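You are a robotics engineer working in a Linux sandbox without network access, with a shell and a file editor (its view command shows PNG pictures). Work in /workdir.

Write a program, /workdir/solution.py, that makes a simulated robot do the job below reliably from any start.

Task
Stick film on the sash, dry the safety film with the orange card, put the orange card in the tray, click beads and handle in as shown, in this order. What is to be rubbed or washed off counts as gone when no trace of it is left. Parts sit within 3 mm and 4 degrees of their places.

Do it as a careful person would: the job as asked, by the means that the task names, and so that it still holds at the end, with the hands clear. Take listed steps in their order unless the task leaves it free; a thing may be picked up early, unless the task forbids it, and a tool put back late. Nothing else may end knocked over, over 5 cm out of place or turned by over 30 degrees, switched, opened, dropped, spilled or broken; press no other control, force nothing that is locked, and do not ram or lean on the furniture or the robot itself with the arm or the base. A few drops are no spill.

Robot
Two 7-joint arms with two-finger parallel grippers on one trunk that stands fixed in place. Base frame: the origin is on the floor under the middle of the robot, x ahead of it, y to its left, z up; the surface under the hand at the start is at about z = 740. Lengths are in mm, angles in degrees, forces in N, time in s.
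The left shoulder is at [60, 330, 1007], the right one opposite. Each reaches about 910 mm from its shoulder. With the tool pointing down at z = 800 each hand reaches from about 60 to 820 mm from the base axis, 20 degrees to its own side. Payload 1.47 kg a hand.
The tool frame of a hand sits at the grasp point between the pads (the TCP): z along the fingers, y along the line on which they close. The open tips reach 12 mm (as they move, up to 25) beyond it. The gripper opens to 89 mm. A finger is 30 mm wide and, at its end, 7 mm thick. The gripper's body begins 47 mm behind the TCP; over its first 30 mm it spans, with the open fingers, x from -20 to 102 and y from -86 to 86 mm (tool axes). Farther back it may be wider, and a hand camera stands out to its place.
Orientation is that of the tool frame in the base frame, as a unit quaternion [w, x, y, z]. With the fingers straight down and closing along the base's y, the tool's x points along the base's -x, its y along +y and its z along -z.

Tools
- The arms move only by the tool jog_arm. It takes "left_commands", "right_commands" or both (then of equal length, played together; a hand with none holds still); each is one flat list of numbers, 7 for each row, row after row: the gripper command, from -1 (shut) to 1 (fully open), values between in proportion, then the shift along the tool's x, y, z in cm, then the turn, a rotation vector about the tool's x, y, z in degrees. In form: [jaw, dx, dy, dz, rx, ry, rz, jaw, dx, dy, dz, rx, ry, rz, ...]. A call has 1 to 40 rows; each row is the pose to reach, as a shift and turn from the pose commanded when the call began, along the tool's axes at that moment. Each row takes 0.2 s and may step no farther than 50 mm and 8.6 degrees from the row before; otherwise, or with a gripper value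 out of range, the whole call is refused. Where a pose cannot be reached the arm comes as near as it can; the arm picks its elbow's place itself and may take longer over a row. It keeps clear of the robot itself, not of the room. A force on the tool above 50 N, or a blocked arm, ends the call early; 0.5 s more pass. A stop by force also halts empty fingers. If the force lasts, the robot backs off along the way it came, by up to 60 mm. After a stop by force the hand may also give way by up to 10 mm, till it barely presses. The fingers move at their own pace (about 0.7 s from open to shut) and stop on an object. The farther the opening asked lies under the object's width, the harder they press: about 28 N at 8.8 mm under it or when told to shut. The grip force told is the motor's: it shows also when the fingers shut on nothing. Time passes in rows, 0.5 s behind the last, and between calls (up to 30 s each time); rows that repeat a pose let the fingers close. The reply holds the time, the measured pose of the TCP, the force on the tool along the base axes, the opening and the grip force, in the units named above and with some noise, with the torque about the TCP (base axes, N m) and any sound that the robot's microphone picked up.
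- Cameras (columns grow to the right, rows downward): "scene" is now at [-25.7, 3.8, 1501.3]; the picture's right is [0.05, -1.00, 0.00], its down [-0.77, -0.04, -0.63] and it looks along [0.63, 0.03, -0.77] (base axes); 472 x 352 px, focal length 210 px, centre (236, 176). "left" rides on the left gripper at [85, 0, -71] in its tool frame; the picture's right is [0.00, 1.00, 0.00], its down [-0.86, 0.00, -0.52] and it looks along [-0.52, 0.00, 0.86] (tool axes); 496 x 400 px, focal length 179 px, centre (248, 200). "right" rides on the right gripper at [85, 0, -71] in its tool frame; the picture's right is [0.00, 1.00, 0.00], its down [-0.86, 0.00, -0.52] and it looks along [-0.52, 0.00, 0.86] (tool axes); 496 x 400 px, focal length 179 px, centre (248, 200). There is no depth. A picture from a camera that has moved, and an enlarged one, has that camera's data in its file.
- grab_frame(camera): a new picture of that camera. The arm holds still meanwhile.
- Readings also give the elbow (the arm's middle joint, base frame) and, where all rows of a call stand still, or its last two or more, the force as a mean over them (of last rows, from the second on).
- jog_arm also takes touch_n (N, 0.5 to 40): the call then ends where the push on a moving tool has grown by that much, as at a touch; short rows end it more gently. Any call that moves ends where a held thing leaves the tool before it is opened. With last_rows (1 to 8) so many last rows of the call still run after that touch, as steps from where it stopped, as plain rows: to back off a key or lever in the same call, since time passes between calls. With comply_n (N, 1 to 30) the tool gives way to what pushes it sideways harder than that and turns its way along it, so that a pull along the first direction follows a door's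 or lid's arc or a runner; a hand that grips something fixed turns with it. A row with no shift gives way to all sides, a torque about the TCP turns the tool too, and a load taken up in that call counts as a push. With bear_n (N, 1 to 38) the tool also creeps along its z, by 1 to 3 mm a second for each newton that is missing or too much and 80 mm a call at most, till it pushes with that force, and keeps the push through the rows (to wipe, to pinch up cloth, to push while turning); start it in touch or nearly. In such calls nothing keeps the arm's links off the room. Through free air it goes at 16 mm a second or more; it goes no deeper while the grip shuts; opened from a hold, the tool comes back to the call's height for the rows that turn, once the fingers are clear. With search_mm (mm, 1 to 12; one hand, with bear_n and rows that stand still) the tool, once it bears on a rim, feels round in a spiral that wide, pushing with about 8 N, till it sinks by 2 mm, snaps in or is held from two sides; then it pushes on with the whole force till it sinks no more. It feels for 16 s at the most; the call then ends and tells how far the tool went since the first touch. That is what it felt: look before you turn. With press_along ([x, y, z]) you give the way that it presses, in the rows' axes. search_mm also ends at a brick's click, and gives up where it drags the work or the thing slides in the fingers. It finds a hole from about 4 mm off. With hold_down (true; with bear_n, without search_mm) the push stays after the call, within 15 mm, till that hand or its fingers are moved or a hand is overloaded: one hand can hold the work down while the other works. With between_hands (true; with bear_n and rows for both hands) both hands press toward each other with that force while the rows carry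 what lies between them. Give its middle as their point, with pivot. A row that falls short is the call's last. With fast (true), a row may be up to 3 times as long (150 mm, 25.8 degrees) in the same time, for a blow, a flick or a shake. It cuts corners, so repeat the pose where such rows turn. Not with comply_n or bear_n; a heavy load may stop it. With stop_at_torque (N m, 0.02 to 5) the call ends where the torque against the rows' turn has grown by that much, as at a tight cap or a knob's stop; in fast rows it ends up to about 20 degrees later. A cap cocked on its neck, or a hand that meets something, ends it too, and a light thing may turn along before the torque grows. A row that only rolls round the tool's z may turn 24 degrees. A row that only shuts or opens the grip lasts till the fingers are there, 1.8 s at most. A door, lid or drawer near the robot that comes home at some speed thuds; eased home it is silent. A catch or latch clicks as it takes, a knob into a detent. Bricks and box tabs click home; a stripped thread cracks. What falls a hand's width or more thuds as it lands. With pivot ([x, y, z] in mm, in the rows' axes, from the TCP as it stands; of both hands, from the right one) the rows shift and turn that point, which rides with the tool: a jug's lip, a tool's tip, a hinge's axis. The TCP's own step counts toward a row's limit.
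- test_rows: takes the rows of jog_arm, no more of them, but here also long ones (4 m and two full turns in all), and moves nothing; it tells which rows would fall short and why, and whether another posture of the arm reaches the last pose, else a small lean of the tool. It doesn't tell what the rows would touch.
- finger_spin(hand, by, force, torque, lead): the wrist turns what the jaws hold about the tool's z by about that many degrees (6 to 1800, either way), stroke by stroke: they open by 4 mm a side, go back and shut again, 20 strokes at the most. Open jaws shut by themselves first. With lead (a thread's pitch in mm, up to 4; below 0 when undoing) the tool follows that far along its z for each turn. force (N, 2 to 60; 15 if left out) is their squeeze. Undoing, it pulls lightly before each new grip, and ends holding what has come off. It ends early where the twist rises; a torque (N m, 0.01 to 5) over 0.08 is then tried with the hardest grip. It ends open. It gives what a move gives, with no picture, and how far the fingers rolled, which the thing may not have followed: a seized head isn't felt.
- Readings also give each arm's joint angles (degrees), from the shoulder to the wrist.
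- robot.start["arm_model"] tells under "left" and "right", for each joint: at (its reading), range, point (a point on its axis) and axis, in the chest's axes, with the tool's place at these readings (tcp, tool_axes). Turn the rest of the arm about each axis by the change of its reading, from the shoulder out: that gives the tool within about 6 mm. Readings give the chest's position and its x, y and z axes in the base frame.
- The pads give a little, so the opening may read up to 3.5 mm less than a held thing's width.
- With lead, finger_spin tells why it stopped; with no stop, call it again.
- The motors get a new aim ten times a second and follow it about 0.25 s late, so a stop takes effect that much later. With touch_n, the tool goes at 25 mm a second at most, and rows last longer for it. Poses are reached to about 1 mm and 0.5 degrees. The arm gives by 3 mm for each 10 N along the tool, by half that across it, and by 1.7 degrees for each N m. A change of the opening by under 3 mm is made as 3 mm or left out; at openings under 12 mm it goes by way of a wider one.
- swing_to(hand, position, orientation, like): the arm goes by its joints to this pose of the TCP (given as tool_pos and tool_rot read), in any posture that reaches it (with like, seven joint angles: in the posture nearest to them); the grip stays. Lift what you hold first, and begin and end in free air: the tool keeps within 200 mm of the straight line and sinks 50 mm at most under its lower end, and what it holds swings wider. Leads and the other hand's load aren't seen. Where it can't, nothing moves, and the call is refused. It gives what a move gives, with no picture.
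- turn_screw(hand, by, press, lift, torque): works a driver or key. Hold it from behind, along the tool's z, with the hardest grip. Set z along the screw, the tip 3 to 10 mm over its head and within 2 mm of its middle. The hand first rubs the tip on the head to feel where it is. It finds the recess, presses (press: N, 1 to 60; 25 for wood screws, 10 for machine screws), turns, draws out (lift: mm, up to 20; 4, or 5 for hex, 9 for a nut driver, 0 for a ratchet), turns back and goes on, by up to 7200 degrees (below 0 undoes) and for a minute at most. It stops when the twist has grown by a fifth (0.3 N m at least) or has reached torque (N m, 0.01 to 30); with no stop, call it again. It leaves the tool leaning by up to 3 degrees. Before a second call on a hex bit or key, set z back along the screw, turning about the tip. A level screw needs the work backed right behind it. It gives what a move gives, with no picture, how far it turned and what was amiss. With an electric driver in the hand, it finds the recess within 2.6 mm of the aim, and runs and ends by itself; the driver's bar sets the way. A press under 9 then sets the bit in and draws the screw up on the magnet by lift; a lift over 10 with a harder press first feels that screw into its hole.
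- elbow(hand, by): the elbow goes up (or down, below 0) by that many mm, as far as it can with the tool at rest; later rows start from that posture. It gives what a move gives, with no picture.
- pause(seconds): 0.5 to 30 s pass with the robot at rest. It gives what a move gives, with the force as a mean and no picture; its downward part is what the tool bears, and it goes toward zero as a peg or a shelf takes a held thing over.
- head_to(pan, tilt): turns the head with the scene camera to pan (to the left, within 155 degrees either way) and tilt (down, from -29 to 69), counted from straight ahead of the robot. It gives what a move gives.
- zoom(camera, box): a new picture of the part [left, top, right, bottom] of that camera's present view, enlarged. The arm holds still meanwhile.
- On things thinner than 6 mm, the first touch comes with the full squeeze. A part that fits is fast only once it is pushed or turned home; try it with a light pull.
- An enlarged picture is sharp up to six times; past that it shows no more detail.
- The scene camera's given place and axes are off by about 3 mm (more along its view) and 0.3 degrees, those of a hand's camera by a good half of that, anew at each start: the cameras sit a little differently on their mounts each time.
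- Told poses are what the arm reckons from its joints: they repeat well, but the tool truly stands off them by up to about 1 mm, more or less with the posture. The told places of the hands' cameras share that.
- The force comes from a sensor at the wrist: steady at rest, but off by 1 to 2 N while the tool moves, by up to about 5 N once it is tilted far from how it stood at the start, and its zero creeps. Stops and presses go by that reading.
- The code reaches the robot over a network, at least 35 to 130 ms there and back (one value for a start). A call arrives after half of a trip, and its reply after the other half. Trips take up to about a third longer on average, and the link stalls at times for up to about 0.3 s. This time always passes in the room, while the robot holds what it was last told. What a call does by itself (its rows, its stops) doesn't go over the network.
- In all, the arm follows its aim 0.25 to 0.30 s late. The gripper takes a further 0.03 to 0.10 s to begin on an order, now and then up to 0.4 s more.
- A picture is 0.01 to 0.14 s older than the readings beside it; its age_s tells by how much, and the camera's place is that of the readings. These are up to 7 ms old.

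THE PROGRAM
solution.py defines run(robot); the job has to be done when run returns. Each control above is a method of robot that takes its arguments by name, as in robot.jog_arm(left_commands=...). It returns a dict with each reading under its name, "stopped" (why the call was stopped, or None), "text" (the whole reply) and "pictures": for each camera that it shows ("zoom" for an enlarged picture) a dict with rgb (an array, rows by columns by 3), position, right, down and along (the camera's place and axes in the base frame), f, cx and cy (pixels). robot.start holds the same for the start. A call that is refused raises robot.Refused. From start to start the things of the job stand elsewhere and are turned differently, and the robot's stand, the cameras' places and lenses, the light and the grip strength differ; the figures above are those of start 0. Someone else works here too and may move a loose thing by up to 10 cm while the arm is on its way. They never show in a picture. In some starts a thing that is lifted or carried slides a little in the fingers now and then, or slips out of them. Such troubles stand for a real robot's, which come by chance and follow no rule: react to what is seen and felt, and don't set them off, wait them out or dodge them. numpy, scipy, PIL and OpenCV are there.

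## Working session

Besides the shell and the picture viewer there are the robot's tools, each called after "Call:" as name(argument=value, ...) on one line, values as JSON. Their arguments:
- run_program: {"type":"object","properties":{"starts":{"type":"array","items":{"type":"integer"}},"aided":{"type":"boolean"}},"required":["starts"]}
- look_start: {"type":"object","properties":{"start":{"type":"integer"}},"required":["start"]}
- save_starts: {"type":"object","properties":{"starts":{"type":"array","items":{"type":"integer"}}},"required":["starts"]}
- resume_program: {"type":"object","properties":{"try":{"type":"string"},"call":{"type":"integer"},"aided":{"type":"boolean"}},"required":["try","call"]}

Start 0 reads:
time_s: 0.0
left_tool_pos: [311.3, 237.7, 1152.5]
left_tool_rot: [0.0, 0.0, 1.0, 0.001]
left_contact_force: [0.0, 0.0, 0.0]
left_torque: [0.0, 0.0, 0.0]
left_finger_gap: 88.8
left_grasp_force: 0.0
left_joint angles: [66.5, -44.0, -24.8, 117.7, -17.4, 103.0, -136.0]
left_elbow: [12.9, 494.2, 1250.9]
right_tool_pos: [444.7, -127.9, 1042.4]
right_tool_rot: [0.001, -0.001, 1.0, 0.0]
right_contact_force: [0.0, 0.0, 0.0]
right_torque: [0.0, 0.0, 0.0]
right_finger_gap: 88.8
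right_grasp_force: 0.0
right_joint angles: [52.9, -9.5, -23.2, 113.9, -3.9, 74.8, -149.1]
right_elbow: [76.2, -343.1, 1304.1]
chest position: [0.0, -0.0, 1006.9]
chest axes: [[1.0, 0.0, 0.0], [0.0, 1.0, 0.0], [0.0, 0.0, 1.0]]
head pan, tilt: [2.9, 50.6]
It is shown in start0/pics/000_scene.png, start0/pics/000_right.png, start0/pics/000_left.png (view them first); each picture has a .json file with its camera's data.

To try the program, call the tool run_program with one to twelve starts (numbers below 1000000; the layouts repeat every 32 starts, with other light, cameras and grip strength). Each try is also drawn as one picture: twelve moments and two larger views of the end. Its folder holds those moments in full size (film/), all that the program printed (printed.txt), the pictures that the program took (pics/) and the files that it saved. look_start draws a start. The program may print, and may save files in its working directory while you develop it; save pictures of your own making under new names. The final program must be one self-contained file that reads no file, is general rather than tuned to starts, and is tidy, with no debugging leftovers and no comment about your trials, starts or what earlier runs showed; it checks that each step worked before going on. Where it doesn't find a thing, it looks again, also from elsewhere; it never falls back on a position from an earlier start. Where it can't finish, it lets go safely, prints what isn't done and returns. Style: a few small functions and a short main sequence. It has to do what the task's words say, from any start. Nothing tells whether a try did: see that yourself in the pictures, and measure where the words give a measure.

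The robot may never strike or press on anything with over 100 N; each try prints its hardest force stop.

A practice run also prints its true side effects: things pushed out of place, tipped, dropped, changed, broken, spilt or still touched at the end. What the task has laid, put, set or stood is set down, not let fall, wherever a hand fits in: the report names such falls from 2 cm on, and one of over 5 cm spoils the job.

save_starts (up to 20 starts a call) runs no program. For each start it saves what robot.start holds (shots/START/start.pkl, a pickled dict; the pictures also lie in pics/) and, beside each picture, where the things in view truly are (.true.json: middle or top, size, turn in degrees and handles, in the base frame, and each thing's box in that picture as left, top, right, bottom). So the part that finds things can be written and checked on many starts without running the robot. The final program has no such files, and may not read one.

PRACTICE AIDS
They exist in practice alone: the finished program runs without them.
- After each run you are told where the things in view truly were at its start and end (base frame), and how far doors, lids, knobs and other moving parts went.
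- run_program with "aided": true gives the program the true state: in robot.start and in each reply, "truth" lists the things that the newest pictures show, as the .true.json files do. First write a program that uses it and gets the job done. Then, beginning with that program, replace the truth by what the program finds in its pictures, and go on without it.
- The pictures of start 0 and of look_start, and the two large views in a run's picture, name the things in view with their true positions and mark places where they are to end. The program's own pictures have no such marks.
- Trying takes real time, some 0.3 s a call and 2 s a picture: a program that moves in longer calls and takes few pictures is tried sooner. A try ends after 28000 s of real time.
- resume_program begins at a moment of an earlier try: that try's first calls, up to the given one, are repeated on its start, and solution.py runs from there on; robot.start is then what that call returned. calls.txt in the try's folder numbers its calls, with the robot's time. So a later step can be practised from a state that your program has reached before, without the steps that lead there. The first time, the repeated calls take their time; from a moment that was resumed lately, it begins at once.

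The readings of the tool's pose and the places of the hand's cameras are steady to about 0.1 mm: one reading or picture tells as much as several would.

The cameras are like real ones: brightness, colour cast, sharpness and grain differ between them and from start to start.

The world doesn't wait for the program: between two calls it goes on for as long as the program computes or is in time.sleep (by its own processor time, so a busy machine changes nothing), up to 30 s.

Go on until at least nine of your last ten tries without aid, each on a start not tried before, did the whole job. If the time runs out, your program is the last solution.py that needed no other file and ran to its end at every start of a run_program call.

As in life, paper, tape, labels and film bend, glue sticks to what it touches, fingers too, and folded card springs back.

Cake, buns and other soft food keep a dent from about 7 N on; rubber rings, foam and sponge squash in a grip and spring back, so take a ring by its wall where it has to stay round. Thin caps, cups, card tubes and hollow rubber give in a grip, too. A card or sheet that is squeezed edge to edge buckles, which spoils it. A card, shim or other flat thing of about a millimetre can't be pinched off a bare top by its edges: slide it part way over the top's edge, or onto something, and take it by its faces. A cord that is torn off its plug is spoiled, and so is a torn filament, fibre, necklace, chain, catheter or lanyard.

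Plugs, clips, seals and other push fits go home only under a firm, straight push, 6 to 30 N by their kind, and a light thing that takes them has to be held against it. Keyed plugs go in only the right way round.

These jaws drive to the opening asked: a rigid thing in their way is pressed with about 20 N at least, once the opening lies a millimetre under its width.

```bash
cd /workdir; ls -laR . | head -50; cat start0/pics/*.json
```

```text
.:
total 16
drwxr-xr-x  4 agent agent 4096 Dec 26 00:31 .
drwxr-xr-x 22 root  root  4096 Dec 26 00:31 ..
drwxr-xr-x  2 agent agent 4096 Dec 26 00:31 pics
drwxr-xr-x  3 agent agent 4096 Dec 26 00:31 start0

./pics:
total 8
drwxr-xr-x 2 agent agent 4096 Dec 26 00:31 .
drwxr-xr-x 4 agent agent 4096 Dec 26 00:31 ..

./start0:
total 12
drwxr-xr-x 3 agent agent 4096 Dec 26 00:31 .
drwxr-xr-x 4 agent agent 4096 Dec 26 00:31 ..
drwxr-xr-x 2 agent agent 4096 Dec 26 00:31 pics

./start0/pics:
total 832
drwxr-xr-x 2 agent agent   4096 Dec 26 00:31 .
drwxr-xr-x 3 agent agent   4096 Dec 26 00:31 ..
-rw-r--r-- 1 agent agent    192 Jan  1  1970 000_left.json
-rw-r--r-- 1 agent agent 294221 Jan  1  1970 000_left.png
-rw-r--r-- 1 agent agent    192 Jan  1  1970 000_right.json
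-rw-r--r-- 1 agent agent 286351 Jan  1  1970 000_right.png
-rw-r--r-- 1 agent agent    194 Jan  1  1970 000_scene.json
-rw-r--r-- 1 agent agent 247209 Jan  1  1970 000_scene.png
{"position": [226.7, 238.4, 1222.8], "right": [-0.0004, 1.0, 0.0018], "down": [0.8572, -0.0005, 0.515], "along": [0.515, 0.0017, -0.8572], "f": 179.2, "cx": 248.0, "cy": 200.0, "age_s": 0.049}{"position": [359.2, -127.5, 1113.0], "right": [-0.0019, 1.0, 0.0012], "down": [0.8562, 0.001, 0.5167], "along": [0.5167, 0.002, -0.8562], "f": 179.2, "cx": 248.0, "cy": 200.0, "age_s": 0.027}{"position": [-25.7, 3.8, 1501.3], "right": [0.0499, -0.9988, 0.0], "down": [-0.7719, -0.0386, -0.6346], "along": [0.6338, 0.0317, -0.7729], "f": 209.9, "cx": 236.0, "cy": 176.0, "age_s": 0.032}
```

View /workdir/start0/pics/000_scene.png

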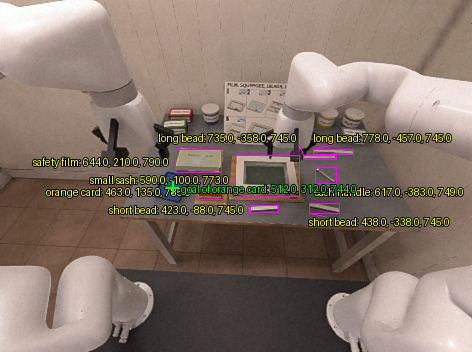

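View /workdir/start0/pics/000_right.png

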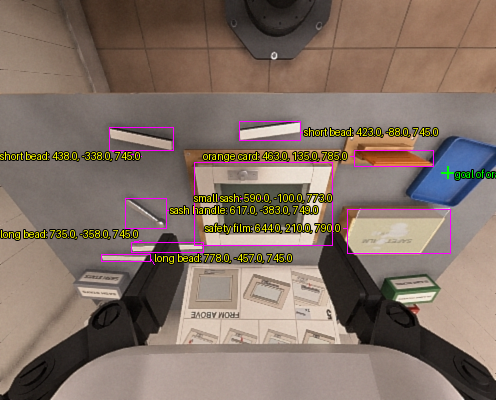

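View /workdir/start0/pics/000_left.png

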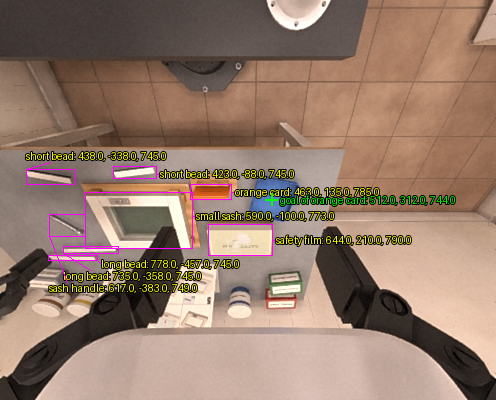

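Call:
save_starts(starts=[0,1,2,3,4,5,6,7,8,9,10,11,12,13,14,15])

```text
shots/0: start.pkl, pics/000_scene.true.json, pics/000_right.true.json, pics/000_left.true.json
shots/1: start.pkl, pics/000_scene.true.json, pics/000_right.true.json, pics/000_left.true.json
shots/2: start.pkl, pics/000_scene.true.json, pics/000_right.true.json, pics/000_left.true.json
shots/3: start.pkl, pics/000_scene.true.json, pics/000_right.true.json, pics/000_left.true.json
shots/4: start.pkl, pics/000_scene.true.json, pics/000_right.true.json, pics/000_left.true.json
shots/5: start.pkl, pics/000_scene.true.json, pics/000_right.true.json, pics/000_left.true.json
shots/6: start.pkl, pics/000_scene.true.json, pics/000_right.true.json, pics/000_left.true.json
shots/7: start.pkl, pics/000_scene.true.json, pics/000_right.true.json, pics/000_left.true.json
shots/8: start.pkl, pics/000_scene.true.json, pics/000_right.true.json, pics/000_left.true.json
shots/9: start.pkl, pics/000_scene.true.json, pics/000_right.true.json, pics/000_left.true.json
shots/10: start.pkl, pics/000_scene.true.json, pics/000_right.true.json, pics/000_left.true.json
shots/11: start.pkl, pics/000_scene.true.json, pics/000_right.true.json, pics/000_left.true.json
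shots/12: start.pkl, pics/000_scene.true.json, pics/000_right.true.json, pics/000_left.true.json
shots/13: start.pkl, pics/000_scene.true.json, pics/000_right.true.json, pics/000_left.true.json
shots/14: start.pkl, pics/000_scene.true.json, pics/000_right.true.json, pics/000_left.true.json
shots/15: start.pkl, pics/000_scene.true.json, pics/000_right.true.json, pics/000_left.true.json
```

```bash
cd /workdir; cat > solution.py <<'E'
import numpy as np
def run(robot):
    s=robot.start
    print({k:v for k,v in s.items() if k not in('pictures',)})
    robot.zoom(camera='scene',box=[215,75,315,150])
    robot.zoom(camera='scene',box=[150,130,260,215])
    robot.zoom(camera='scene',box=[225,135,345,225])
    robot.zoom(camera='right',box=[170,255,345,355])
    robot.zoom(camera='right',box=[175,135,345,265])
    robot.zoom(camera='right',box=[330,120,496,265])
    robot.zoom(camera='right',box=[90,110,220,270])
E
nproc; free -g; python3 -V
```

```text
2
               total        used        free      shared  buff/cache   available
Mem:               3           0           3           0           0           3
Swap:              0           0           0
Python 3.13.15
```

Call:
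run_program(starts=[0], aided=true)

```text
start 0: the program ran to its end; ended at 1 s after 7 calls; force stops 0; side effects: none; picture: runs/002_start0/film.png
truly, at the start (base frame, mm): safety film middle [644.0, 210.0, 790.0], turned -90.0 degrees; orange card middle [463.0, 135.0, 785.0], turned -90.0 degrees; tray top [512.0, 312.0, 744.0], turned -102.0 degrees; long bead middle [778.0, -457.0, 745.0], turned -91.0 degrees; short bead middle [423.0, -88.0, 745.0], turned -173.0 degrees; long bead middle [735.0, -358.0, 745.0], turned -88.0 degrees; short bead middle [438.0, -338.0, 745.0], turned 168.0 degrees; sash handle middle [617.0, -383.0, 749.0], turned 42.0 degrees; small sash middle [590.0, -100.0, 773.0], turned -90.0 degrees
truly, at the end (base frame, mm): safety film middle [644.0, 210.0, 790.0], turned -90.0 degrees; orange card middle [463.0, 135.0, 785.0], turned -90.0 degrees; tray top [512.0, 312.0, 744.0], turned -102.0 degrees; long bead middle [778.0, -457.0, 745.0], turned -91.0 degrees; short bead middle [423.0, -88.0, 745.0], turned -173.0 degrees; long bead middle [735.0, -358.0, 745.0], turned -88.0 degrees; short bead middle [438.0, -338.0, 745.0], turned 168.0 degrees; sash handle middle [617.0, -383.0, 749.0], turned 42.0 degrees; small sash middle [590.0, -100.0, 773.0], turned -90.0 degrees
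.0], 'size': [100.0, 8.0, 72.0], 'yaw': -90.0, 'tilt': 5, 'foot_top_z': [749.0, 821.0]}, {'name': 'tray', 'top': [512.0, 312.0, 744.0], 'size': [116.0, 130.0], 'yaw': -102.0}, {'name': 'long bead', 'centre': [778.0, -457.0, 745.0], 'size': [199.0, 11.0, 20.0], 'yaw': -91.0, 'tilt': 90, 'foot_top_z': [740.0, 751.0]}, {'name': 'short bead', 'centre': [423.0, -88.0, 745.0], 'size': [11.0, 116.0, 20.0], 'yaw': -173.0, 'tilt': 90, 'foot_top_z': [740.0, 751.0]}, {'name': 'long bead', 'centre': [735.0, -358.0, 745.0], 'size': [199.0, 11.0, 20.0], 'yaw': -88.0, 'tilt': 90, 'foot_top_z': [740.0, 751.0]}, {'name': 'short bead', 'centre': [438.0, -338.0, 745.0], 'size': [11.0, 116.0, 20.0], 'yaw': 168.0, 'tilt': 90, 'foot_top_z': [740.0, 751.0]}, {'name': 'sash handle', 'centre': [617.0, -383.0, 749.0], 'size': [106.0, 21.0, 18.0], 'yaw': 42.0, 'tilt': 0, 'foot_top_z': [740.0, 758.0]}, {'name': 'small sash', 'centre': [590.0, -100.0, 773.0], 'size': [270.0, 210.0, 45.0], 'yaw': -90.0, 'tilt': 0, 'foot_top_z': [750.0, 795.0]}], 'arm_model': {'left': {'at': [66.45, -43.99, -24.83, 117.72, -17.43, 102.98, -135.96], 'range': [[-175.0, 175.0], [-116.0, 118.0], [-175.0, 175.0], [-3.0, 181.0], [-175.0, 175.0], [-95.0, 178.0], [-175.0, 175.0]], 'point': [[60.0, 330.0, 0.0], [60.0, 330.0, 0.0], [-21.3, 516.6, 210.8], [12.6, 493.9, 243.9], [256.8, 290.0, 392.5], [256.8, 290.0, 392.5], [311.4, 237.3, 295.4]], 'axis': [[0.0, 0.0, -1.0], [0.9167, 0.3995, 0.0], [0.2775, -0.6367, -0.7194], [0.7114, 0.6395, -0.2916], [-0.7007, 0.6776, -0.2234], [0.6951, 0.7189, 0.0003], [0.0007, -0.0011, 1.0]], 'slides': [False, False, False, False, False, False, False], 'tcp': [311.3, 237.5, 145.6], 'tool_axes': [[-1.0, 0.0, 0.0007], [0.0, 1.0, 0.0011], [-0.0007, 0.0011, -1.0]]}, 'right': {'at': [52.87, -9.54, -23.19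, 113.94, -3.89, 74.78, -149.11], 'range': [[-175.0, 175.0], [-116.0, 118.0], [-175.0, 175.0], [-3.0, 181.0], [-175.0, 175.0], [-95.0, 178.0], [-175.0, 175.0]], 'point': [[60.0, -330.0, 0.0], [60.0, -330.0, 0.0], [30.7, -368.7, 288.9], [75.9, -343.3, 296.9], [379.4, -167.2, 282.2], [379.4, -167.2, 282.2], [444.6, -128.0, 185.3]], 'axis': [[0.0, 0.0, 1.0], [-0.7973, 0.6036, 0.0], [-0.1, -0.1321, 0.9862], [-0.4985, 0.8645, 0.0653], [0.8276, 0.4969, -0.261], [-0.5148, 0.8573, -0.0002], [0.0014, 0.0007, -1.0]], 'slides': [False, False, False, False, False, False, False], 'tcp': [444.9, -127.9, 35.5], 'tool_axes': [[-1.0, -0.0017, -0.0014], [-0.0017, 1.0, 0.0007], [0.0014, 0.0007, -1.0]]}}}
```

```bash
cd /workdir; find runs | head -50; cat runs/002_start0/calls.txt; head -c 3000 runs/002_start0/printed.txt; echo; cat shots/0/pics/000_scene.true.json; python3 -c "
from PIL import Image;import glob
for f in sorted(glob.glob('runs/002_start0/pics/*.png')): print(f,Image.open(f).size)"
```

```text
runs
runs/002_start0
runs/002_start0/film
runs/002_start0/film/01_0s.png
runs/002_start0/film/06_1s.png
runs/002_start0/film/03_0s.png
runs/002_start0/film/08_1s.png
runs/002_start0/film/11_1s.png
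runs/002_start0/film/02_0s.png
runs/002_start0/film/00_0s.png
runs/002_start0/film/04_0s.png
runs/002_start0/film/07_1s.png
runs/002_start0/film/10_1s.png
runs/002_start0/film/05_0s.png
runs/002_start0/film/09_1s.png
runs/002_start0/calls.txt
runs/002_start0/solution.py
runs/002_start0/printed.txt
runs/002_start0/pics
runs/002_start0/pics/007_zoom.json
runs/002_start0/pics/004_zoom.png
runs/002_start0/pics/000_scene.png
runs/002_start0/pics/003_zoom.json
runs/002_start0/pics/005_zoom.png
runs/002_start0/pics/000_left.json
runs/002_start0/pics/000_left.png
runs/002_start0/pics/002_zoom.json
runs/002_start0/pics/000_scene.json
runs/002_start0/pics/007_zoom.png
runs/002_start0/pics/000_right.png
runs/002_start0/pics/001_zoom.png
runs/002_start0/pics/001_zoom.json
runs/002_start0/pics/006_zoom.json
runs/002_start0/pics/006_zoom.png
runs/002_start0/pics/004_zoom.json
runs/002_start0/pics/003_zoom.png
runs/002_start0/pics/002_zoom.png
runs/002_start0/pics/005_zoom.json
runs/002_start0/pics/000_right.json
runs/002_start0/film.png
1 0.1 s zoom
2 0.1 s zoom
3 0.2 s zoom
4 0.3 s zoom
5 0.4 s zoom
6 0.5 s zoom
7 0.5 s zoom
{'stopped': None, 'text': 'time_s: 0.0\nleft_tool_pos: [311.3, 237.7, 1152.5]\nleft_tool_rot: [0.0, 0.0, 1.0, 0.001]\nleft_contact_force: [0.0, 0.0, 0.0]\nleft_torque: [0.0, 0.0, 0.0]\nleft_finger_gap: 88.8\nleft_grasp_force: 0.0\nleft_joint angles: [66.5, -44.0, -24.8, 117.7, -17.4, 103.0, -136.0]\nleft_elbow: [12.9, 494.2, 1250.9]\nright_tool_pos: [444.7, -127.9, 1042.4]\nright_tool_rot: [0.001, -0.001, 1.0, 0.0]\nright_contact_force: [0.0, 0.0, 0.0]\nright_torque: [0.0, 0.0, 0.0]\nright_finger_gap: 88.8\nright_grasp_force: 0.0\nright_joint angles: [52.9, -9.5, -23.2, 113.9, -3.9, 74.8, -149.1]\nright_elbow: [76.2, -343.1, 1304.1]\nchest position: [0.0, -0.0, 1006.9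]\nchest axes: [[1.0, 0.0, 0.0], [0.0, 1.0, 0.0], [0.0, 0.0, 1.0]]\nhead pan, tilt: [2.9, 50.6]', 'time_s': 0.0, 'left_tool_pos': [311.3, 237.7, 1152.5], 'left_tool_rot': [0.0, 0.0, 1.0, 0.001], 'left_contact_force': [0.0, 0.0, 0.0], 'left_torque': [0.0, 0.0, 0.0], 'left_finger_gap': 88.8, 'left_grasp_force': 0.0, 'left_joint angles': [66.5, -44.0, -24.8, 117.7, -17.4, 103.0, -136.0], 'left_elbow': [12.9, 494.2, 1250.9], 'right_tool_pos': [444.7, -127.9, 1042.4], 'right_tool_rot': [0.001, -0.001, 1.0, 0.0], 'right_contact_force': [0.0, 0.0, 0.0], 'right_torque': [0.0, 0.0, 0.0], 'right_finger_gap': 88.8, 'right_grasp_force': 0.0, 'right_joint angles': [52.9, -9.5, -23.2, 113.9, -3.9, 74.8, -149.1], 'right_elbow': [76.2, -343.1, 1304.1], 'chest position': [0.0, -0.0, 1006.9], 'chest axes': [[1.0, 0.0, 0.0], [0.0, 1.0, 0.0], [0.0, 0.0, 1.0]], 'head pan, tilt': [2.9, 50.6], 'truth': [{'name': 'safety film', 'centre': [644.0, 210.0, 790.0], 'size': [196.0, 136.0, 0.0], 'yaw': -90.0, 'tilt': 0, 'foot_top_z': [790.0, 791.0]}, {'name': 'orange card', 'centre': [463.0, 135.0, 785.0], 'size': [100.0, 8.0, 72.0], 'yaw': -90.0, 'tilt': 5, 'foot_top_z': [749.0, 821.0]}, {'name': 'tray', 'top': [512.0, 312.0, 744.0], 'size': [116.0, 130.0], 'yaw': -102.0}, {'name': 'long bead', 'centre': [778.0, -457.0, 745.0], 'size': [199.0, 11.0, 20.0], 'yaw': -91.0, 'tilt': 90, 'foot_top_z': [740.0, 751.0]}, {'name': 'short bead', 'centre': [423.0, -88.0, 745.0], 'size': [11.0, 116.0, 20.0], 'yaw': -173.0, 'tilt': 90, 'foot_top_z': [740.0, 751.0]}, {'name': 'long bead', 'centre': [735.0, -358.0, 745.0], 'size': [199.0, 11.0, 20.0], 'yaw': -88.0, 'tilt': 90, 'foot_top_z': [740.0, 751.0]}, {'name': 'short bead', 'centre': [438.0, -338.0, 745.0], 'size': [11.0, 116.0, 20.0], 'yaw': 168.0, 'tilt': 90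, 'foot_top_z': [740.0, 751.0]}, {'name': 'sash handle', 'centre': [617.0, -383.0, 749.0], 'size': [106.0, 21.0, 18.0], 'yaw': 42.0, 'tilt': 0, 'foot_top_z': [740.0, 758.0]}, {'name': 'small sash', 'centre': [590.0, -100.0, 773.0], 'size': [270.0, 210.0, 45.0], 'yaw': -90.0, 'tilt': 0, 'foot_top_z': [750.0, 795.0]}], 'arm_model': {'left': {'at': [66.45, -43.99, -24.83, 117.72, -17.43, 102.98, -135.96], 'range': [[-175.0, 175.0], [-116.0, 118.0], [-175.0, 175.0], [-3.0, 181.0], [-175.0, 175.0], [-95.0, 178.0], [-175.0,
{"time_s": 0.0, "things": [{"name": "safety film", "centre": [644.0, 210.0, 790.0], "size": [196.0, 136.0, 0.0], "yaw": -90.0, "tilt": 0, "foot_top_z": [790.0, 791.0], "box": [175, 149, 221, 172]}, {"name": "orange card", "centre": [463.0, 135.0, 785.0], "size": [100.0, 8.0, 72.0], "yaw": -90.0, "tilt": 5, "foot_top_z": [749.0, 821.0], "box": [197, 186, 223, 199]}, {"name": "tray", "top": [512.0, 312.0, 744.0], "size": [116.0, 130.0], "yaw": -102.0}, {"name": "long bead", "centre": [778.0, -457.0, 745.0], "size": [199.0, 11.0, 20.0], "yaw": -91.0, "tilt": 90, "foot_top_z": [740.0, 751.0], "box": [313, 149, 353, 154]}, {"name": "short bead", "centre": [423.0, -88.0, 745.0], "size": [11.0, 116.0, 20.0], "yaw": -173.0, "tilt": 90, "foot_top_z": [740.0, 751.0], "box": [250, 205, 278, 212]}, {"name": "long bead", "centre": [735.0, -358.0, 745.0], "size": [199.0, 11.0, 20.0], "yaw": -88.0, "tilt": 90, "foot_top_z": [740.0, 751.0], "box": [303, 155, 336, 159]}, {"name": "short bead", "centre": [438.0, -338.0, 745.0], "size": [11.0, 116.0, 20.0], "yaw": 168.0, "tilt": 90, "foot_top_z": [740.0, 751.0], "box": [309, 203, 339, 213]}, {"name": "sash handle", "centre": [617.0, -383.0, 749.0], "size": [106.0, 21.0, 18.0], "yaw": 42.0, "tilt": 0, "foot_top_z": [740.0, 758.0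], "box": [315, 167, 336, 183]}, {"name": "small sash", "centre": [590.0, -100.0, 773.0], "size": [270.0, 210.0, 45.0], "yaw": -90.0, "tilt": 0, "foot_top_z": [750.0, 795.0], "box": [235, 155, 299, 196]}]}runs/002_start0/pics/000_left.png (496, 400)
runs/002_start0/pics/000_right.png (496, 400)
runs/002_start0/pics/000_scene.png (472, 352)
runs/002_start0/pics/001_zoom.png (472, 352)
runs/002_start0/pics/002_zoom.png (472, 352)
runs/002_start0/pics/003_zoom.png (472, 352)
runs/002_start0/pics/004_zoom.png (496, 400)
runs/002_start0/pics/005_zoom.png (496, 400)
runs/002_start0/pics/006_zoom.png (496, 400)
runs/002_start0/pics/007_zoom.png (496, 400)
```

View /workdir/runs/002_start0/film.png

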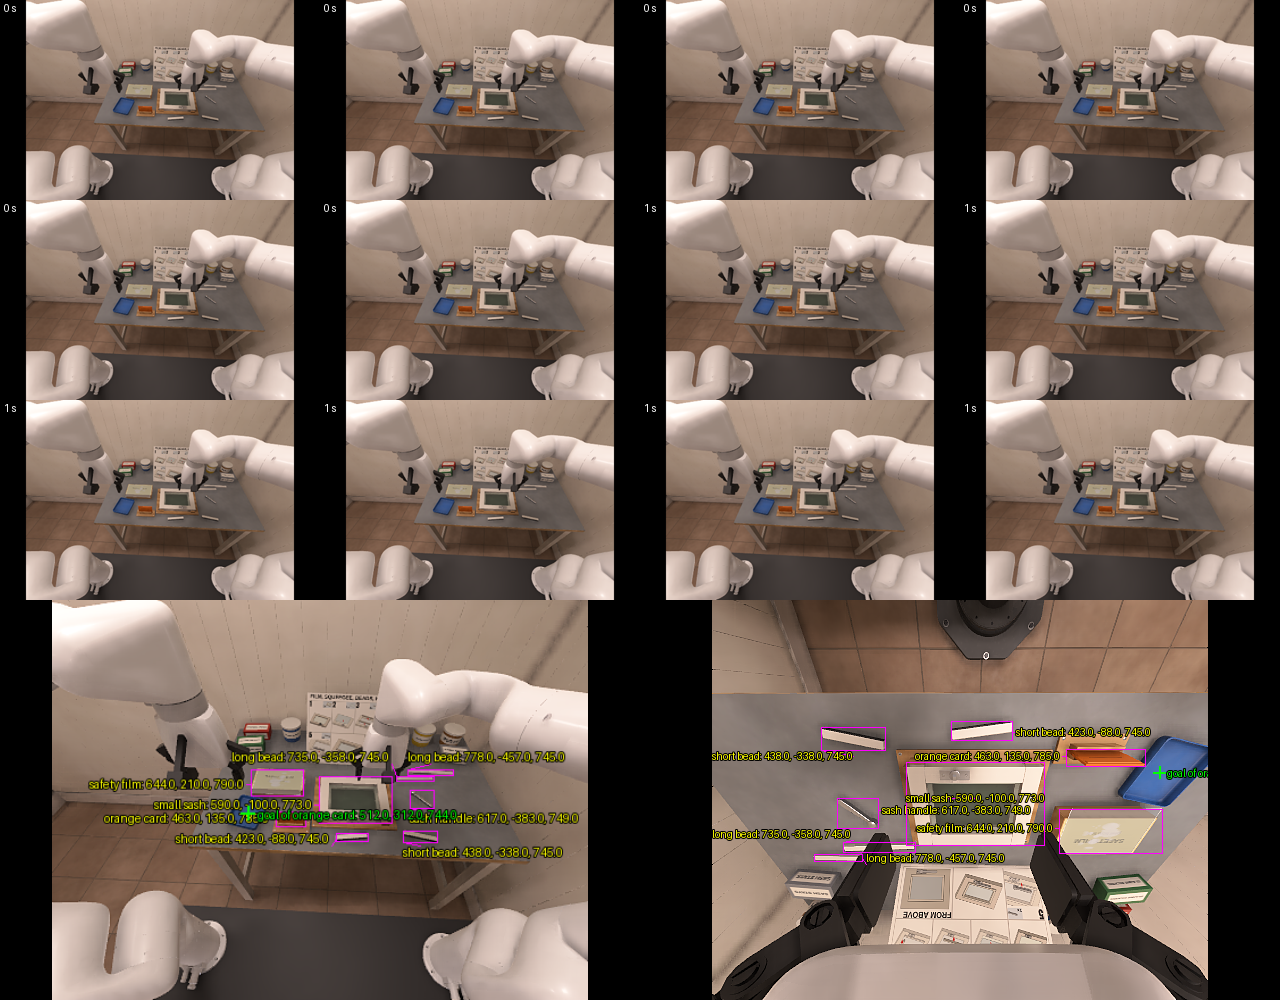

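```bash
cd /workdir; mkdir -p tmp; cat > mont.py <<'E'
import sys
from PIL import Image, ImageDraw
def mont(out, files, cols=2, scale=1.0, rot=False):
    ims=[Image.open(f).convert('RGB') for f in files]
    if rot: ims=[i.rotate(180) for i in ims]
    ims=[i.resize((int(i.width*scale),int(i.height*scale)),Image.LANCZOS) for i in ims]
    w=max(i.width for i in ims);h=max(i.height for i in ims)
    rows=(len(ims)+cols-1)//cols
    M=Image.new('RGB',(w*cols,h*rows))
    for k,i in enumerate(ims):
        d=ImageDraw.Draw(i); d.text((2,2),files[k].split('/')[-1],fill=(255,255,0))
        M.paste(i,((k%cols)*w,(k//cols)*h))
    M.save(out)
if __name__=='__main__':
    mont(sys.argv[1],sys.argv[4:],int(sys.argv[2]),abs(float(sys.argv[3])),float(sys.argv[3])<0)
E
python3 mont.py tmp/a.png 2 1.4 runs/002_start0/pics/00[123]_zoom.png; python3 mont.py tmp/b.png 2 -1.4 runs/002_start0/pics/00[4567]_zoom.png; cat runs/002_start0/pics/005_zoom.json
```

```text
{"position": [359.3, -127.5, 1113.0], "right": [-0.0017, 1.0, 0.0012], "down": [0.8561, 0.0008, 0.5169], "along": [0.5169, 0.0019, -0.8561], "f": 522.8, "cx": 213.0, "cy": 200.0, "age_s": 0.031}
```

View /workdir/tmp/a.png

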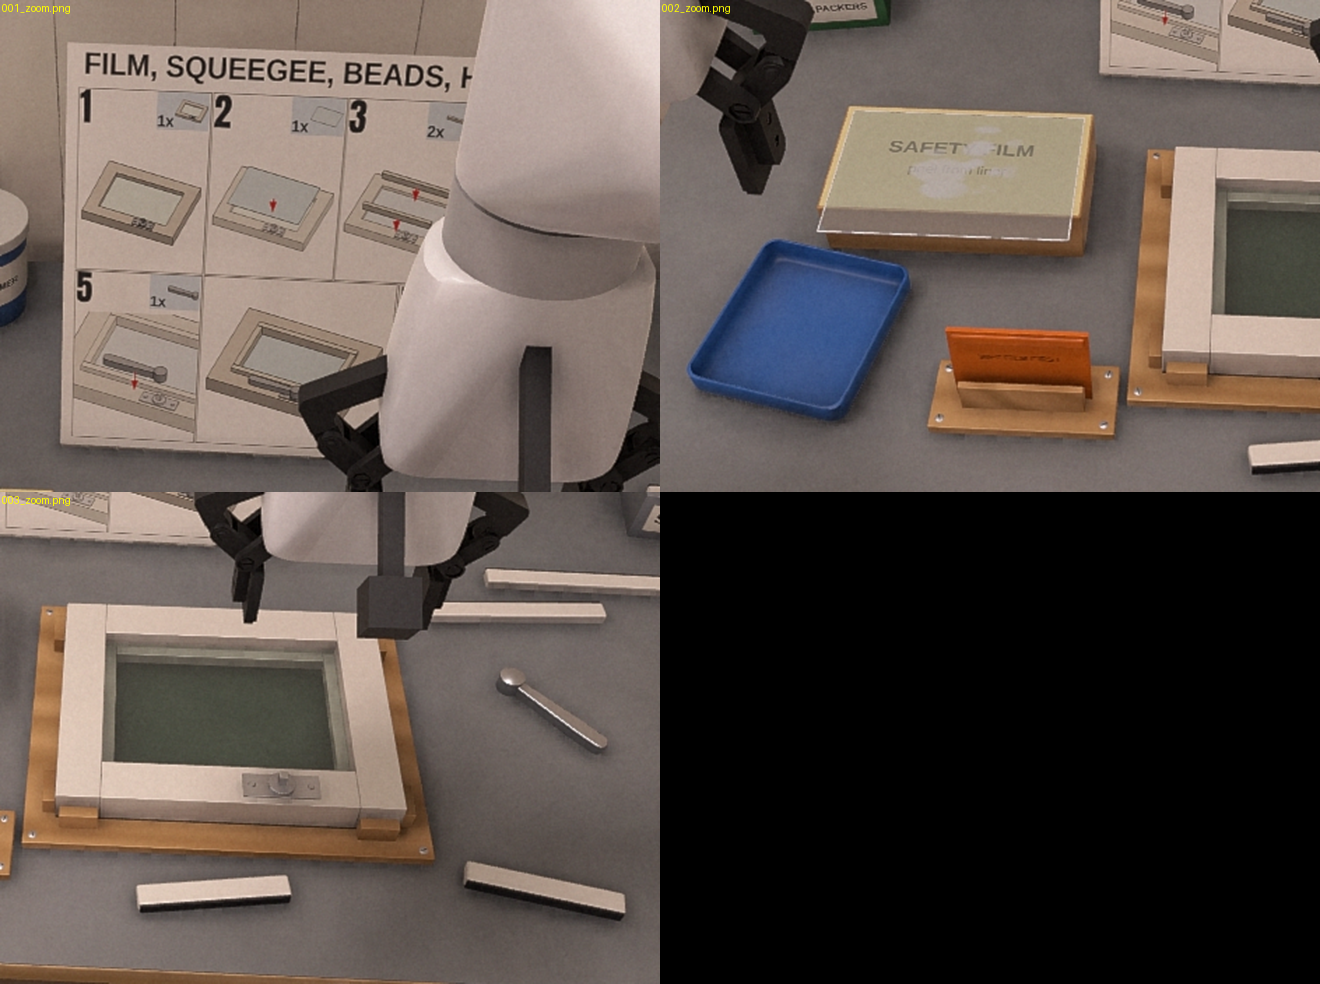

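View /workdir/tmp/b.png

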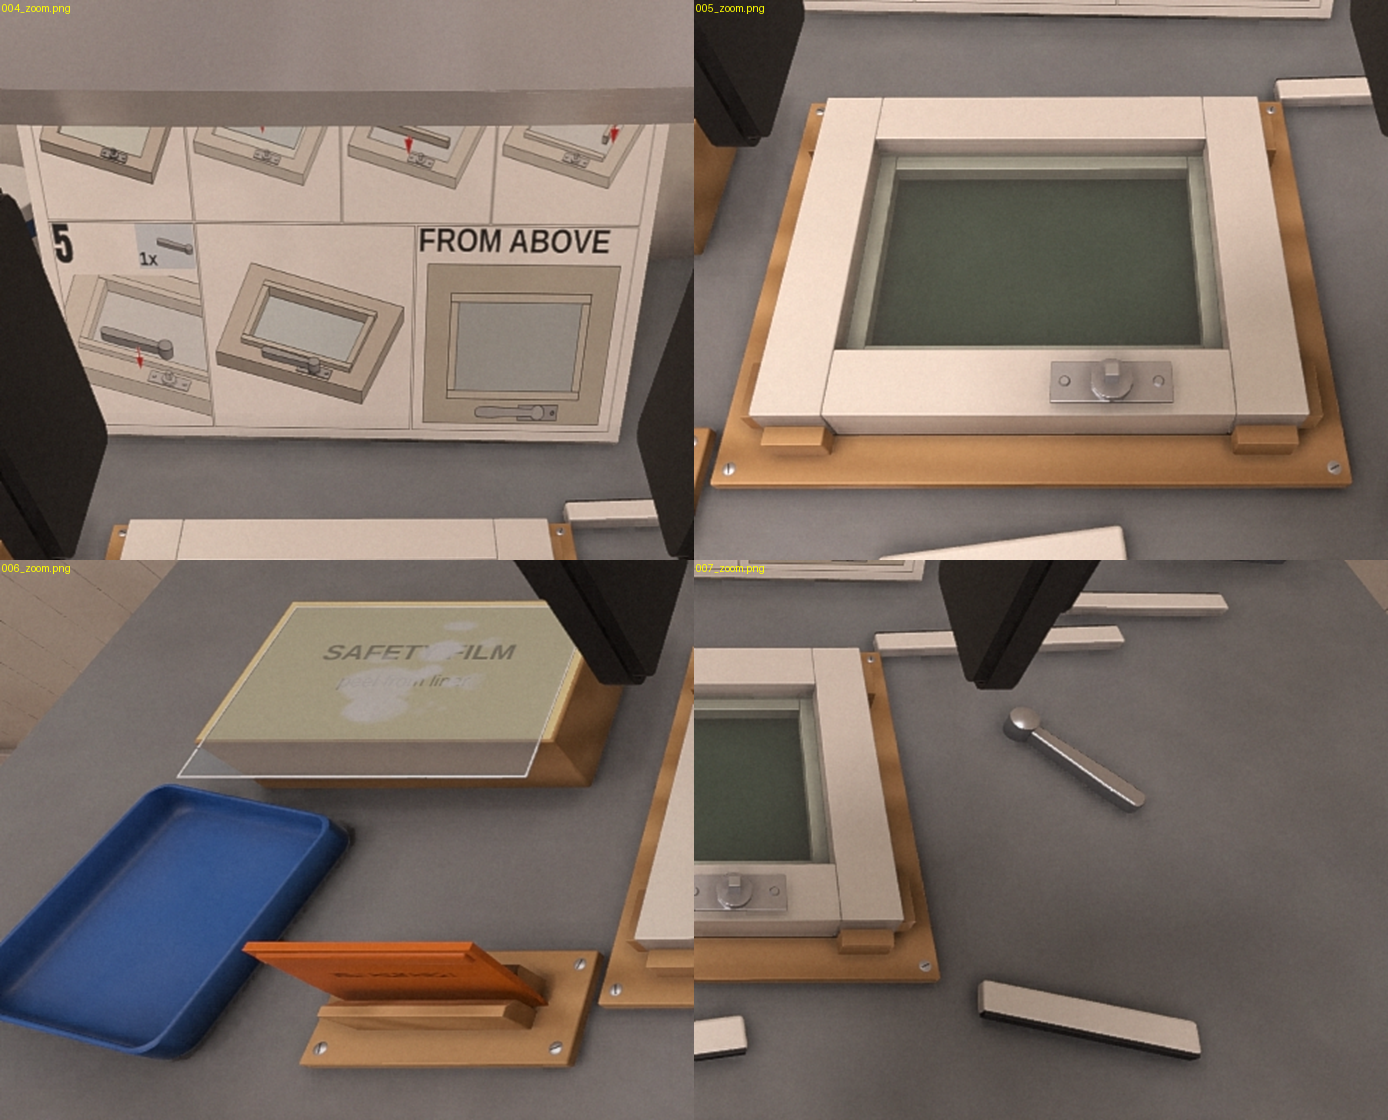

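```bash
cd /workdir; python3 - <<'E'
import json,pickle
for s in range(16):
    seen={}
    for c in ('scene','right','left'):
        for t in json.load(open(f'shots/{s}/pics/000_{c}.true.json'))['things']:
            seen[(t['name'],tuple(t.get('centre',t.get('top'))))]=t
    st=pickle.load(open(f'shots/{s}/start.pkl','rb'))
    print(s, st['left_tool_pos'],st['right_tool_pos'],st['head pan, tilt'],st['pictures']['scene']['position'],st['chest position'])
    for (n,c),t in sorted(seen.items()):
        print('   ',n,[int(v) for v in c],[int(v) for v in t['size']],t['yaw'],t.get('tilt'))
E
python3 mont.py tmp/a.png 4 1 shots/{0..15}/pics/000_scene.png
```

```text
0 [311.3, 237.7, 1152.5] [444.7, -127.9, 1042.4] [2.9, 50.6] [ -25.7    3.8 1501.3] [0.0, -0.0, 1006.9]
    long bead [735, -358, 745] [199, 11, 20] -88.0 90
    long bead [778, -457, 745] [199, 11, 20] -91.0 90
    orange card [463, 135, 785] [100, 8, 72] -90.0 5
    safety film [644, 210, 790] [196, 136, 0] -90.0 0
    sash handle [617, -383, 749] [106, 21, 18] 42.0 0
    short bead [423, -88, 745] [11, 116, 20] -173.0 90
    short bead [438, -338, 745] [11, 116, 20] 168.0 90
    small sash [590, -100, 773] [270, 210, 45] -90.0 0
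    tray [512, 312, 744] [116, 130] -102.0 None
1 [390.1, 249.0, 1094.8] [377.4, -105.0, 1097.9] [0.7, 49.5] [-2.4600e+01  1.0000e+00  1.5028e+03] [-0.0, -0.1, 1006.9]
    drip tray [458, 302, 751] [125, 140, 22] -87.0 0
    long bead [491, -311, 745] [199, 11, 20] -4.0 90
    long bead [738, -444, 750] [199, 11, 20] -94.0 0
    orange card [463, 135, 785] [100, 8, 72] -90.0 5
    safety film [644, 210, 790] [196, 136, 0] -90.0 0
    sash handle [788, -418, 749] [106, 21, 18] 104.0 0
    short bead [439, -118, 745] [11, 116, 20] -1.0 90
    short bead [538, -455, 745] [11, 116, 20] -3.0 90
    small sash [590, -100, 773] [270, 210, 45] -90.0 0
    tray [458, 302, 744] [116, 130] -87.0 None
2 [427.1, 460.2, 1135.4] [462.5, -19.1, 1065.1] [1.7, 50.9] [ -25.9    2.2 1500.9] [-0.1, -0.1, 1006.9]
    drip tray [513, 432, 751] [125, 140, 22] -101.0 0
    long bead [665, -368, 745] [199, 11, 20] -114.0 90
    long bead [767, -136, 745] [199, 11, 20] -106.0 90
    orange card [463, 235, 785] [100, 8, 72] -90.0 5
    safety film [644, 310, 790] [196, 136, 0] -90.0 0
    sash handle [483, -343, 749] [106, 21, 18] -128.0 0
    short bead [428, -57, 745] [11, 116, 20] -170.0 90
    short bead [452, -220, 745] [11, 116, 20] 71.0 90
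    small sash [590, 0, 773] [270, 210, 45] -90.0 0
    tray [513, 432, 744] [116, 130] -101.0 None
3 [345.0, 185.3, 1128.8] [373.2, -119.3, 1149.2] [-9.3, 53.3] [ -29.1  -11.9 1497.8] [0.0, 0.0, 1006.9]
    drip tray [434, 233, 751] [125, 140, 22] -89.0 0
    long bead [592, -570, 745] [199, 11, 20] 17.0 90
    long bead [678, -411, 745] [199, 11, 20] 67.0 90
    orange card [413, 85, 785] [100, 8, 72] -90.0 5
    safety film [594, 160, 790] [196, 136, 0] -90.0 0
    sash handle [497, -393, 749] [106, 21, 18] -44.0 0
    short bead [380, -224, 745] [11, 116, 20] 164.0 90
    short bead [590, -411, 745] [11, 116, 20] 8.0 90
    small sash [540, -150, 773] [270, 210, 45] -90.0 0
    tray [434, 233, 744] [116, 130] -89.0 None
4 [389.7, 334.1, 1053.7] [378.8, -100.7, 1093.2] [2.5, 49.0] [ -24.1    3.3 1503.6] [-0.1, -0.1, 1007.0]
    drip tray [508, 372, 751] [125, 140, 22] -115.0 0
    long bead [442, -283, 745] [199, 11, 20] 100.0 90
    long bead [756, -291, 745] [199, 11, 20] 71.0 90
    orange card [463, 185, 785] [100, 8, 72] -90.0 5
    safety film [644, 260, 790] [196, 136, 0] -90.0 0
    sash handle [598, -428, 749] [106, 21, 18] -153.0 0
    short bead [421, -56, 745] [11, 116, 20] 6.0 90
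    short bead [577, -354, 745] [11, 116, 20] 85.0 90
    small sash [590, -50, 773] [270, 210, 45] -90.0 0
    tray [508, 372, 744] [116, 130] -115.0 None
5 [404.3, 225.5, 1092.9] [378.7, -100.0, 1090.9] [-2.5, 52.4] [ -27.3   -3.2 1498.9] [-0.2, -0.0, 1007.1]
    drip tray [455, 372, 751] [125, 140, 22] -56.0 0
    long bead [481, -505, 745] [199, 11, 20] -166.0 90
    long bead [758, -382, 745] [199, 11, 20] -26.0 90
    orange card [413, 185, 785] [100, 8, 72] -90.0 5
    safety film [594, 260, 790] [196, 136, 0] -90.0 0
    sash handle [625, -327, 749] [106, 21, 18] -94.0 0
    short bead [396, -396, 745] [11, 116, 20] 137.0 90
    short bead [533, -356, 745] [11, 116, 20] 79.0 90
    small sash [540, -50, 773] [270, 210, 45] -90.0 0
    tray [455, 372, 744] [116, 130] -56.0 None
6 [389.6, 250.7, 1103.4] [390.2, -28.5, 1097.2] [0.3, 50.6] [-2.5600e+01  3.0000e-01  1.5012e+03] [0.1, -0.0, 1006.9]
    drip tray [524, 433, 751] [125, 140, 22] -84.0 0
    long bead [557, -244, 745] [199, 11, 20] 159.0 90
    long bead [698, -353, 745] [199, 11, 20] -170.0 90
    orange card [463, 235, 785] [100, 8, 72] -90.0 5
    safety film [644, 310, 790] [196, 136, 0] -90.0 0
    sash handle [437, 2, 749] [106, 21, 18] -76.0 0
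    short bead [626, -430, 745] [11, 116, 20] 71.0 90
    short bead [759, -135, 745] [11, 116, 20] 174.0 90
    small sash [590, 0, 773] [270, 210, 45] -90.0 0
    tray [524, 433, 744] [116, 130] -84.0 None
7 [349.1, 179.3, 1137.1] [440.5, -139.7, 1061.0] [-7.5, 53.4] [ -28.9   -9.7 1497.7] [0.0, -0.1, 1007.0]
    drip tray [410, 277, 751] [125, 140, 22] -96.0 0
    long bead [486, -530, 745] [199, 11, 20] 65.0 90
    long bead [643, -398, 745] [199, 11, 20] 114.0 90
    orange card [413, 135, 785] [100, 8, 72] -90.0 5
    safety film [594, 210, 790] [196, 136, 0] -90.0 0
    sash handle [787, -368, 749] [106, 21, 18] 175.0 0
    sash leaflet [823, -89, 873] [420, 193, 265] -91.0 0
    short bead [472, -369, 745] [11, 116, 20] 89.0 90
    short bead [588, -273, 745] [11, 116, 20] -93.0 90
    small sash [540, -100, 773] [270, 210, 45] -90.0 0
    tray [410, 277, 744] [116, 130] -96.0 None
8 [339.9, 195.3, 1112.6] [380.8, -92.3, 1082.4] [-2.9, 47.8] [ -23.1   -3.9 1505.1] [0.1, 0.2, 1007.0]
    drip tray [546, 328, 751] [125, 140, 22] -84.0 0
    long bead [562, -286, 745] [199, 11, 20] 0.0 90
    long bead [818, -237, 745] [199, 11, 20] -82.0 90
    orange card [513, 135, 785] [100, 8, 72] -90.0 5
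    safety film [694, 210, 790] [196, 136, 0] -90.0 0
    sash handle [864, -429, 749] [106, 21, 18] 79.0 0
    short bead [509, -393, 745] [11, 116, 20] -65.0 90
    short bead [687, -490, 745] [11, 116, 20] 42.0 90
    small sash [640, -100, 773] [270, 210, 45] -90.0 0
    tray [546, 328, 744] [116, 130] -84.0 None
9 [417.5, 277.8, 1076.5] [386.6, -60.5, 1081.5] [-1.4, 48.6] [ -23.8   -2.  1503.9] [-0.0, -0.2, 1006.9]
    drip tray [521, 414, 751] [125, 140, 22] -102.0 0
    long bead [560, -447, 745] [199, 11, 20] -78.0 90
    long bead [674, -205, 745] [199, 11, 20] -175.0 90
    orange card [513, 235, 785] [100, 8, 72] -90.0 5
    safety film [694, 310, 790] [196, 136, 0] -90.0 0
    sash handle [479, -224, 749] [106, 21, 18] -102.0 0
    short bead [705, -311, 745] [11, 116, 20] -143.0 90
    short bead [799, -334, 745] [11, 116, 20] -170.0 90
    small sash [640, 0, 773] [270, 210, 45] -90.0 0
    tray [521, 414, 744] [116, 130] -102.0 None
10 [429.4, 172.2, 1059.7] [365.2, -142.2, 1078.6] [-11.8, 51.4] [ -27.9  -15.4 1500.3] [-0.1, -0.2, 1006.9]
    drip tray [461, 249, 751] [125, 140, 22] -81.0 0
    long bead [490, -348, 745] [199, 11, 20] 176.0 90
    long bead [508, -594, 745] [199, 11, 20] -180.0 90
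    orange card [463, 85, 785] [100, 8, 72] -90.0 5
    safety film [644, 160, 790] [196, 136, 0] -90.0 0
    sash handle [525, -453, 749] [106, 21, 18] 84.0 0
    short bead [437, -444, 745] [11, 116, 20] 58.0 90
    short bead [706, -483, 745] [11, 116, 20] -129.0 90
    small sash [590, -150, 773] [270, 210, 45] -90.0 0
    tray [461, 249, 744] [116, 130] -81.0 None
11 [319.9, 225.7, 1152.6] [383.6, -80.0, 1111.9] [-4.9, 52.5] [ -27.7   -6.4 1498.8] [0.0, -0.1, 1007.0]
    drip tray [453, 336, 751] [125, 140, 22] -99.0 0
    long bead [530, -475, 745] [199, 11, 20] 113.0 90
    long bead [625, -448, 745] [199, 11, 20] 91.0 90
    orange card [413, 135, 785] [100, 8, 72] -90.0 5
    safety film [594, 210, 790] [196, 136, 0] -90.0 0
    sash handle [410, -413, 749] [106, 21, 18] 10.0 0
    short bead [481, -305, 745] [11, 116, 20] 79.0 90
    short bead [709, -316, 745] [11, 116, 20] 2.0 90
    small sash [540, -100, 773] [270, 210, 45] -90.0 0
    tray [453, 336, 744] [116, 130] -99.0 None
12 [399.2, 355.3, 1075.4] [388.3, -48.7, 1096.5] [3.0, 48.8] [ -24.     4.2 1503.8] [0.0, -0.0, 1007.0]
    drip tray [481, 383, 751] [125, 140, 22] -68.0 0
    long bead [562, -332, 745] [199, 11, 20] -170.0 90
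    long bead [793, -402, 745] [199, 11, 20] -11.0 90
    orange card [463, 185, 785] [100, 8, 72] -90.0 5
    safety film [644, 260, 790] [196, 136, 0] -90.0 0
    sash handle [624, -424, 749] [106, 21, 18] -171.0 0
    short bead [444, -158, 745] [11, 116, 20] 180.0 90
    short bead [532, -257, 745] [11, 116, 20] 103.0 90
    small sash [590, -50, 773] [270, 210, 45] -90.0 0
    tray [481, 383, 744] [116, 130] -68.0 None
13 [365.0, 142.2, 1118.4] [354.1, -601.8, 1110.8] [-10.5, 53.4] [ -29.5  -13.4 1497.7] [-0.0, -0.0, 1007.0]
    drip tray [557, 251, 751] [125, 140, 22] -72.0 0
    long bead [723, -474, 750] [199, 11, 20] -93.0 0
    long bead [821, -228, 745] [199, 11, 20] 75.0 90
    orange card [513, 85, 785] [100, 8, 72] -90.0 5
    safety film [694, 160, 790] [196, 136, 0] -90.0 0
    sash handle [647, -413, 749] [106, 21, 18] -119.0 0
    short bead [491, -496, 745] [11, 116, 20] 106.0 90
    short bead [579, -467, 745] [11, 116, 20] 177.0 90
    tray [557, 251, 744] [116, 130] -72.0 None
14 [402.7, 229.0, 1044.5] [379.0, -97.9, 1090.0] [-4.2, 49.9] [ -25.1   -5.6 1502.3] [-0.2, -0.2, 1006.9]
    drip tray [512, 303, 751] [125, 140, 22] -71.0 0
    long bead [523, -483, 745] [199, 11, 20] 153.0 90
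    long bead [810, -322, 745] [199, 11, 20] -85.0 90
    orange card [463, 135, 785] [100, 8, 72] -90.0 5
    safety film [644, 210, 790] [196, 136, 0] -90.0 0
    sash handle [512, -385, 749] [106, 21, 18] -180.0 0
    short bead [441, -155, 745] [11, 116, 20] -4.0 90
    short bead [721, -379, 745] [11, 116, 20] 139.0 90
    small sash [590, -100, 773] [270, 210, 45] -90.0 0
    tray [512, 303, 744] [116, 130] -71.0 None
15 [372.6, 120.8, 1115.4] [408.0, -217.2, 1079.4] [-11.5, 50.1] [ -26.6  -15.4 1502. ] [0.2, 0.1, 1007.0]
    drip tray [552, 271, 751] [125, 140, 22] -64.0 0
    long bead [533, -589, 745] [199, 11, 20] -143.0 90
    long bead [641, -377, 745] [199, 11, 20] 154.0 90
    orange card [513, 85, 785] [100, 8, 72] -90.0 5
    safety film [694, 160, 790] [196, 136, 0] -90.0 0
    sash handle [654, -474, 749] [106, 21, 18] -160.0 0
    short bead [481, -401, 745] [11, 116, 20] 155.0 90
    short bead [768, -576, 745] [11, 116, 20] -152.0 90
    small sash [640, -150, 773] [270, 210, 45] -90.0 0
    tray [552, 271, 744] [116, 130] -64.0 None
```

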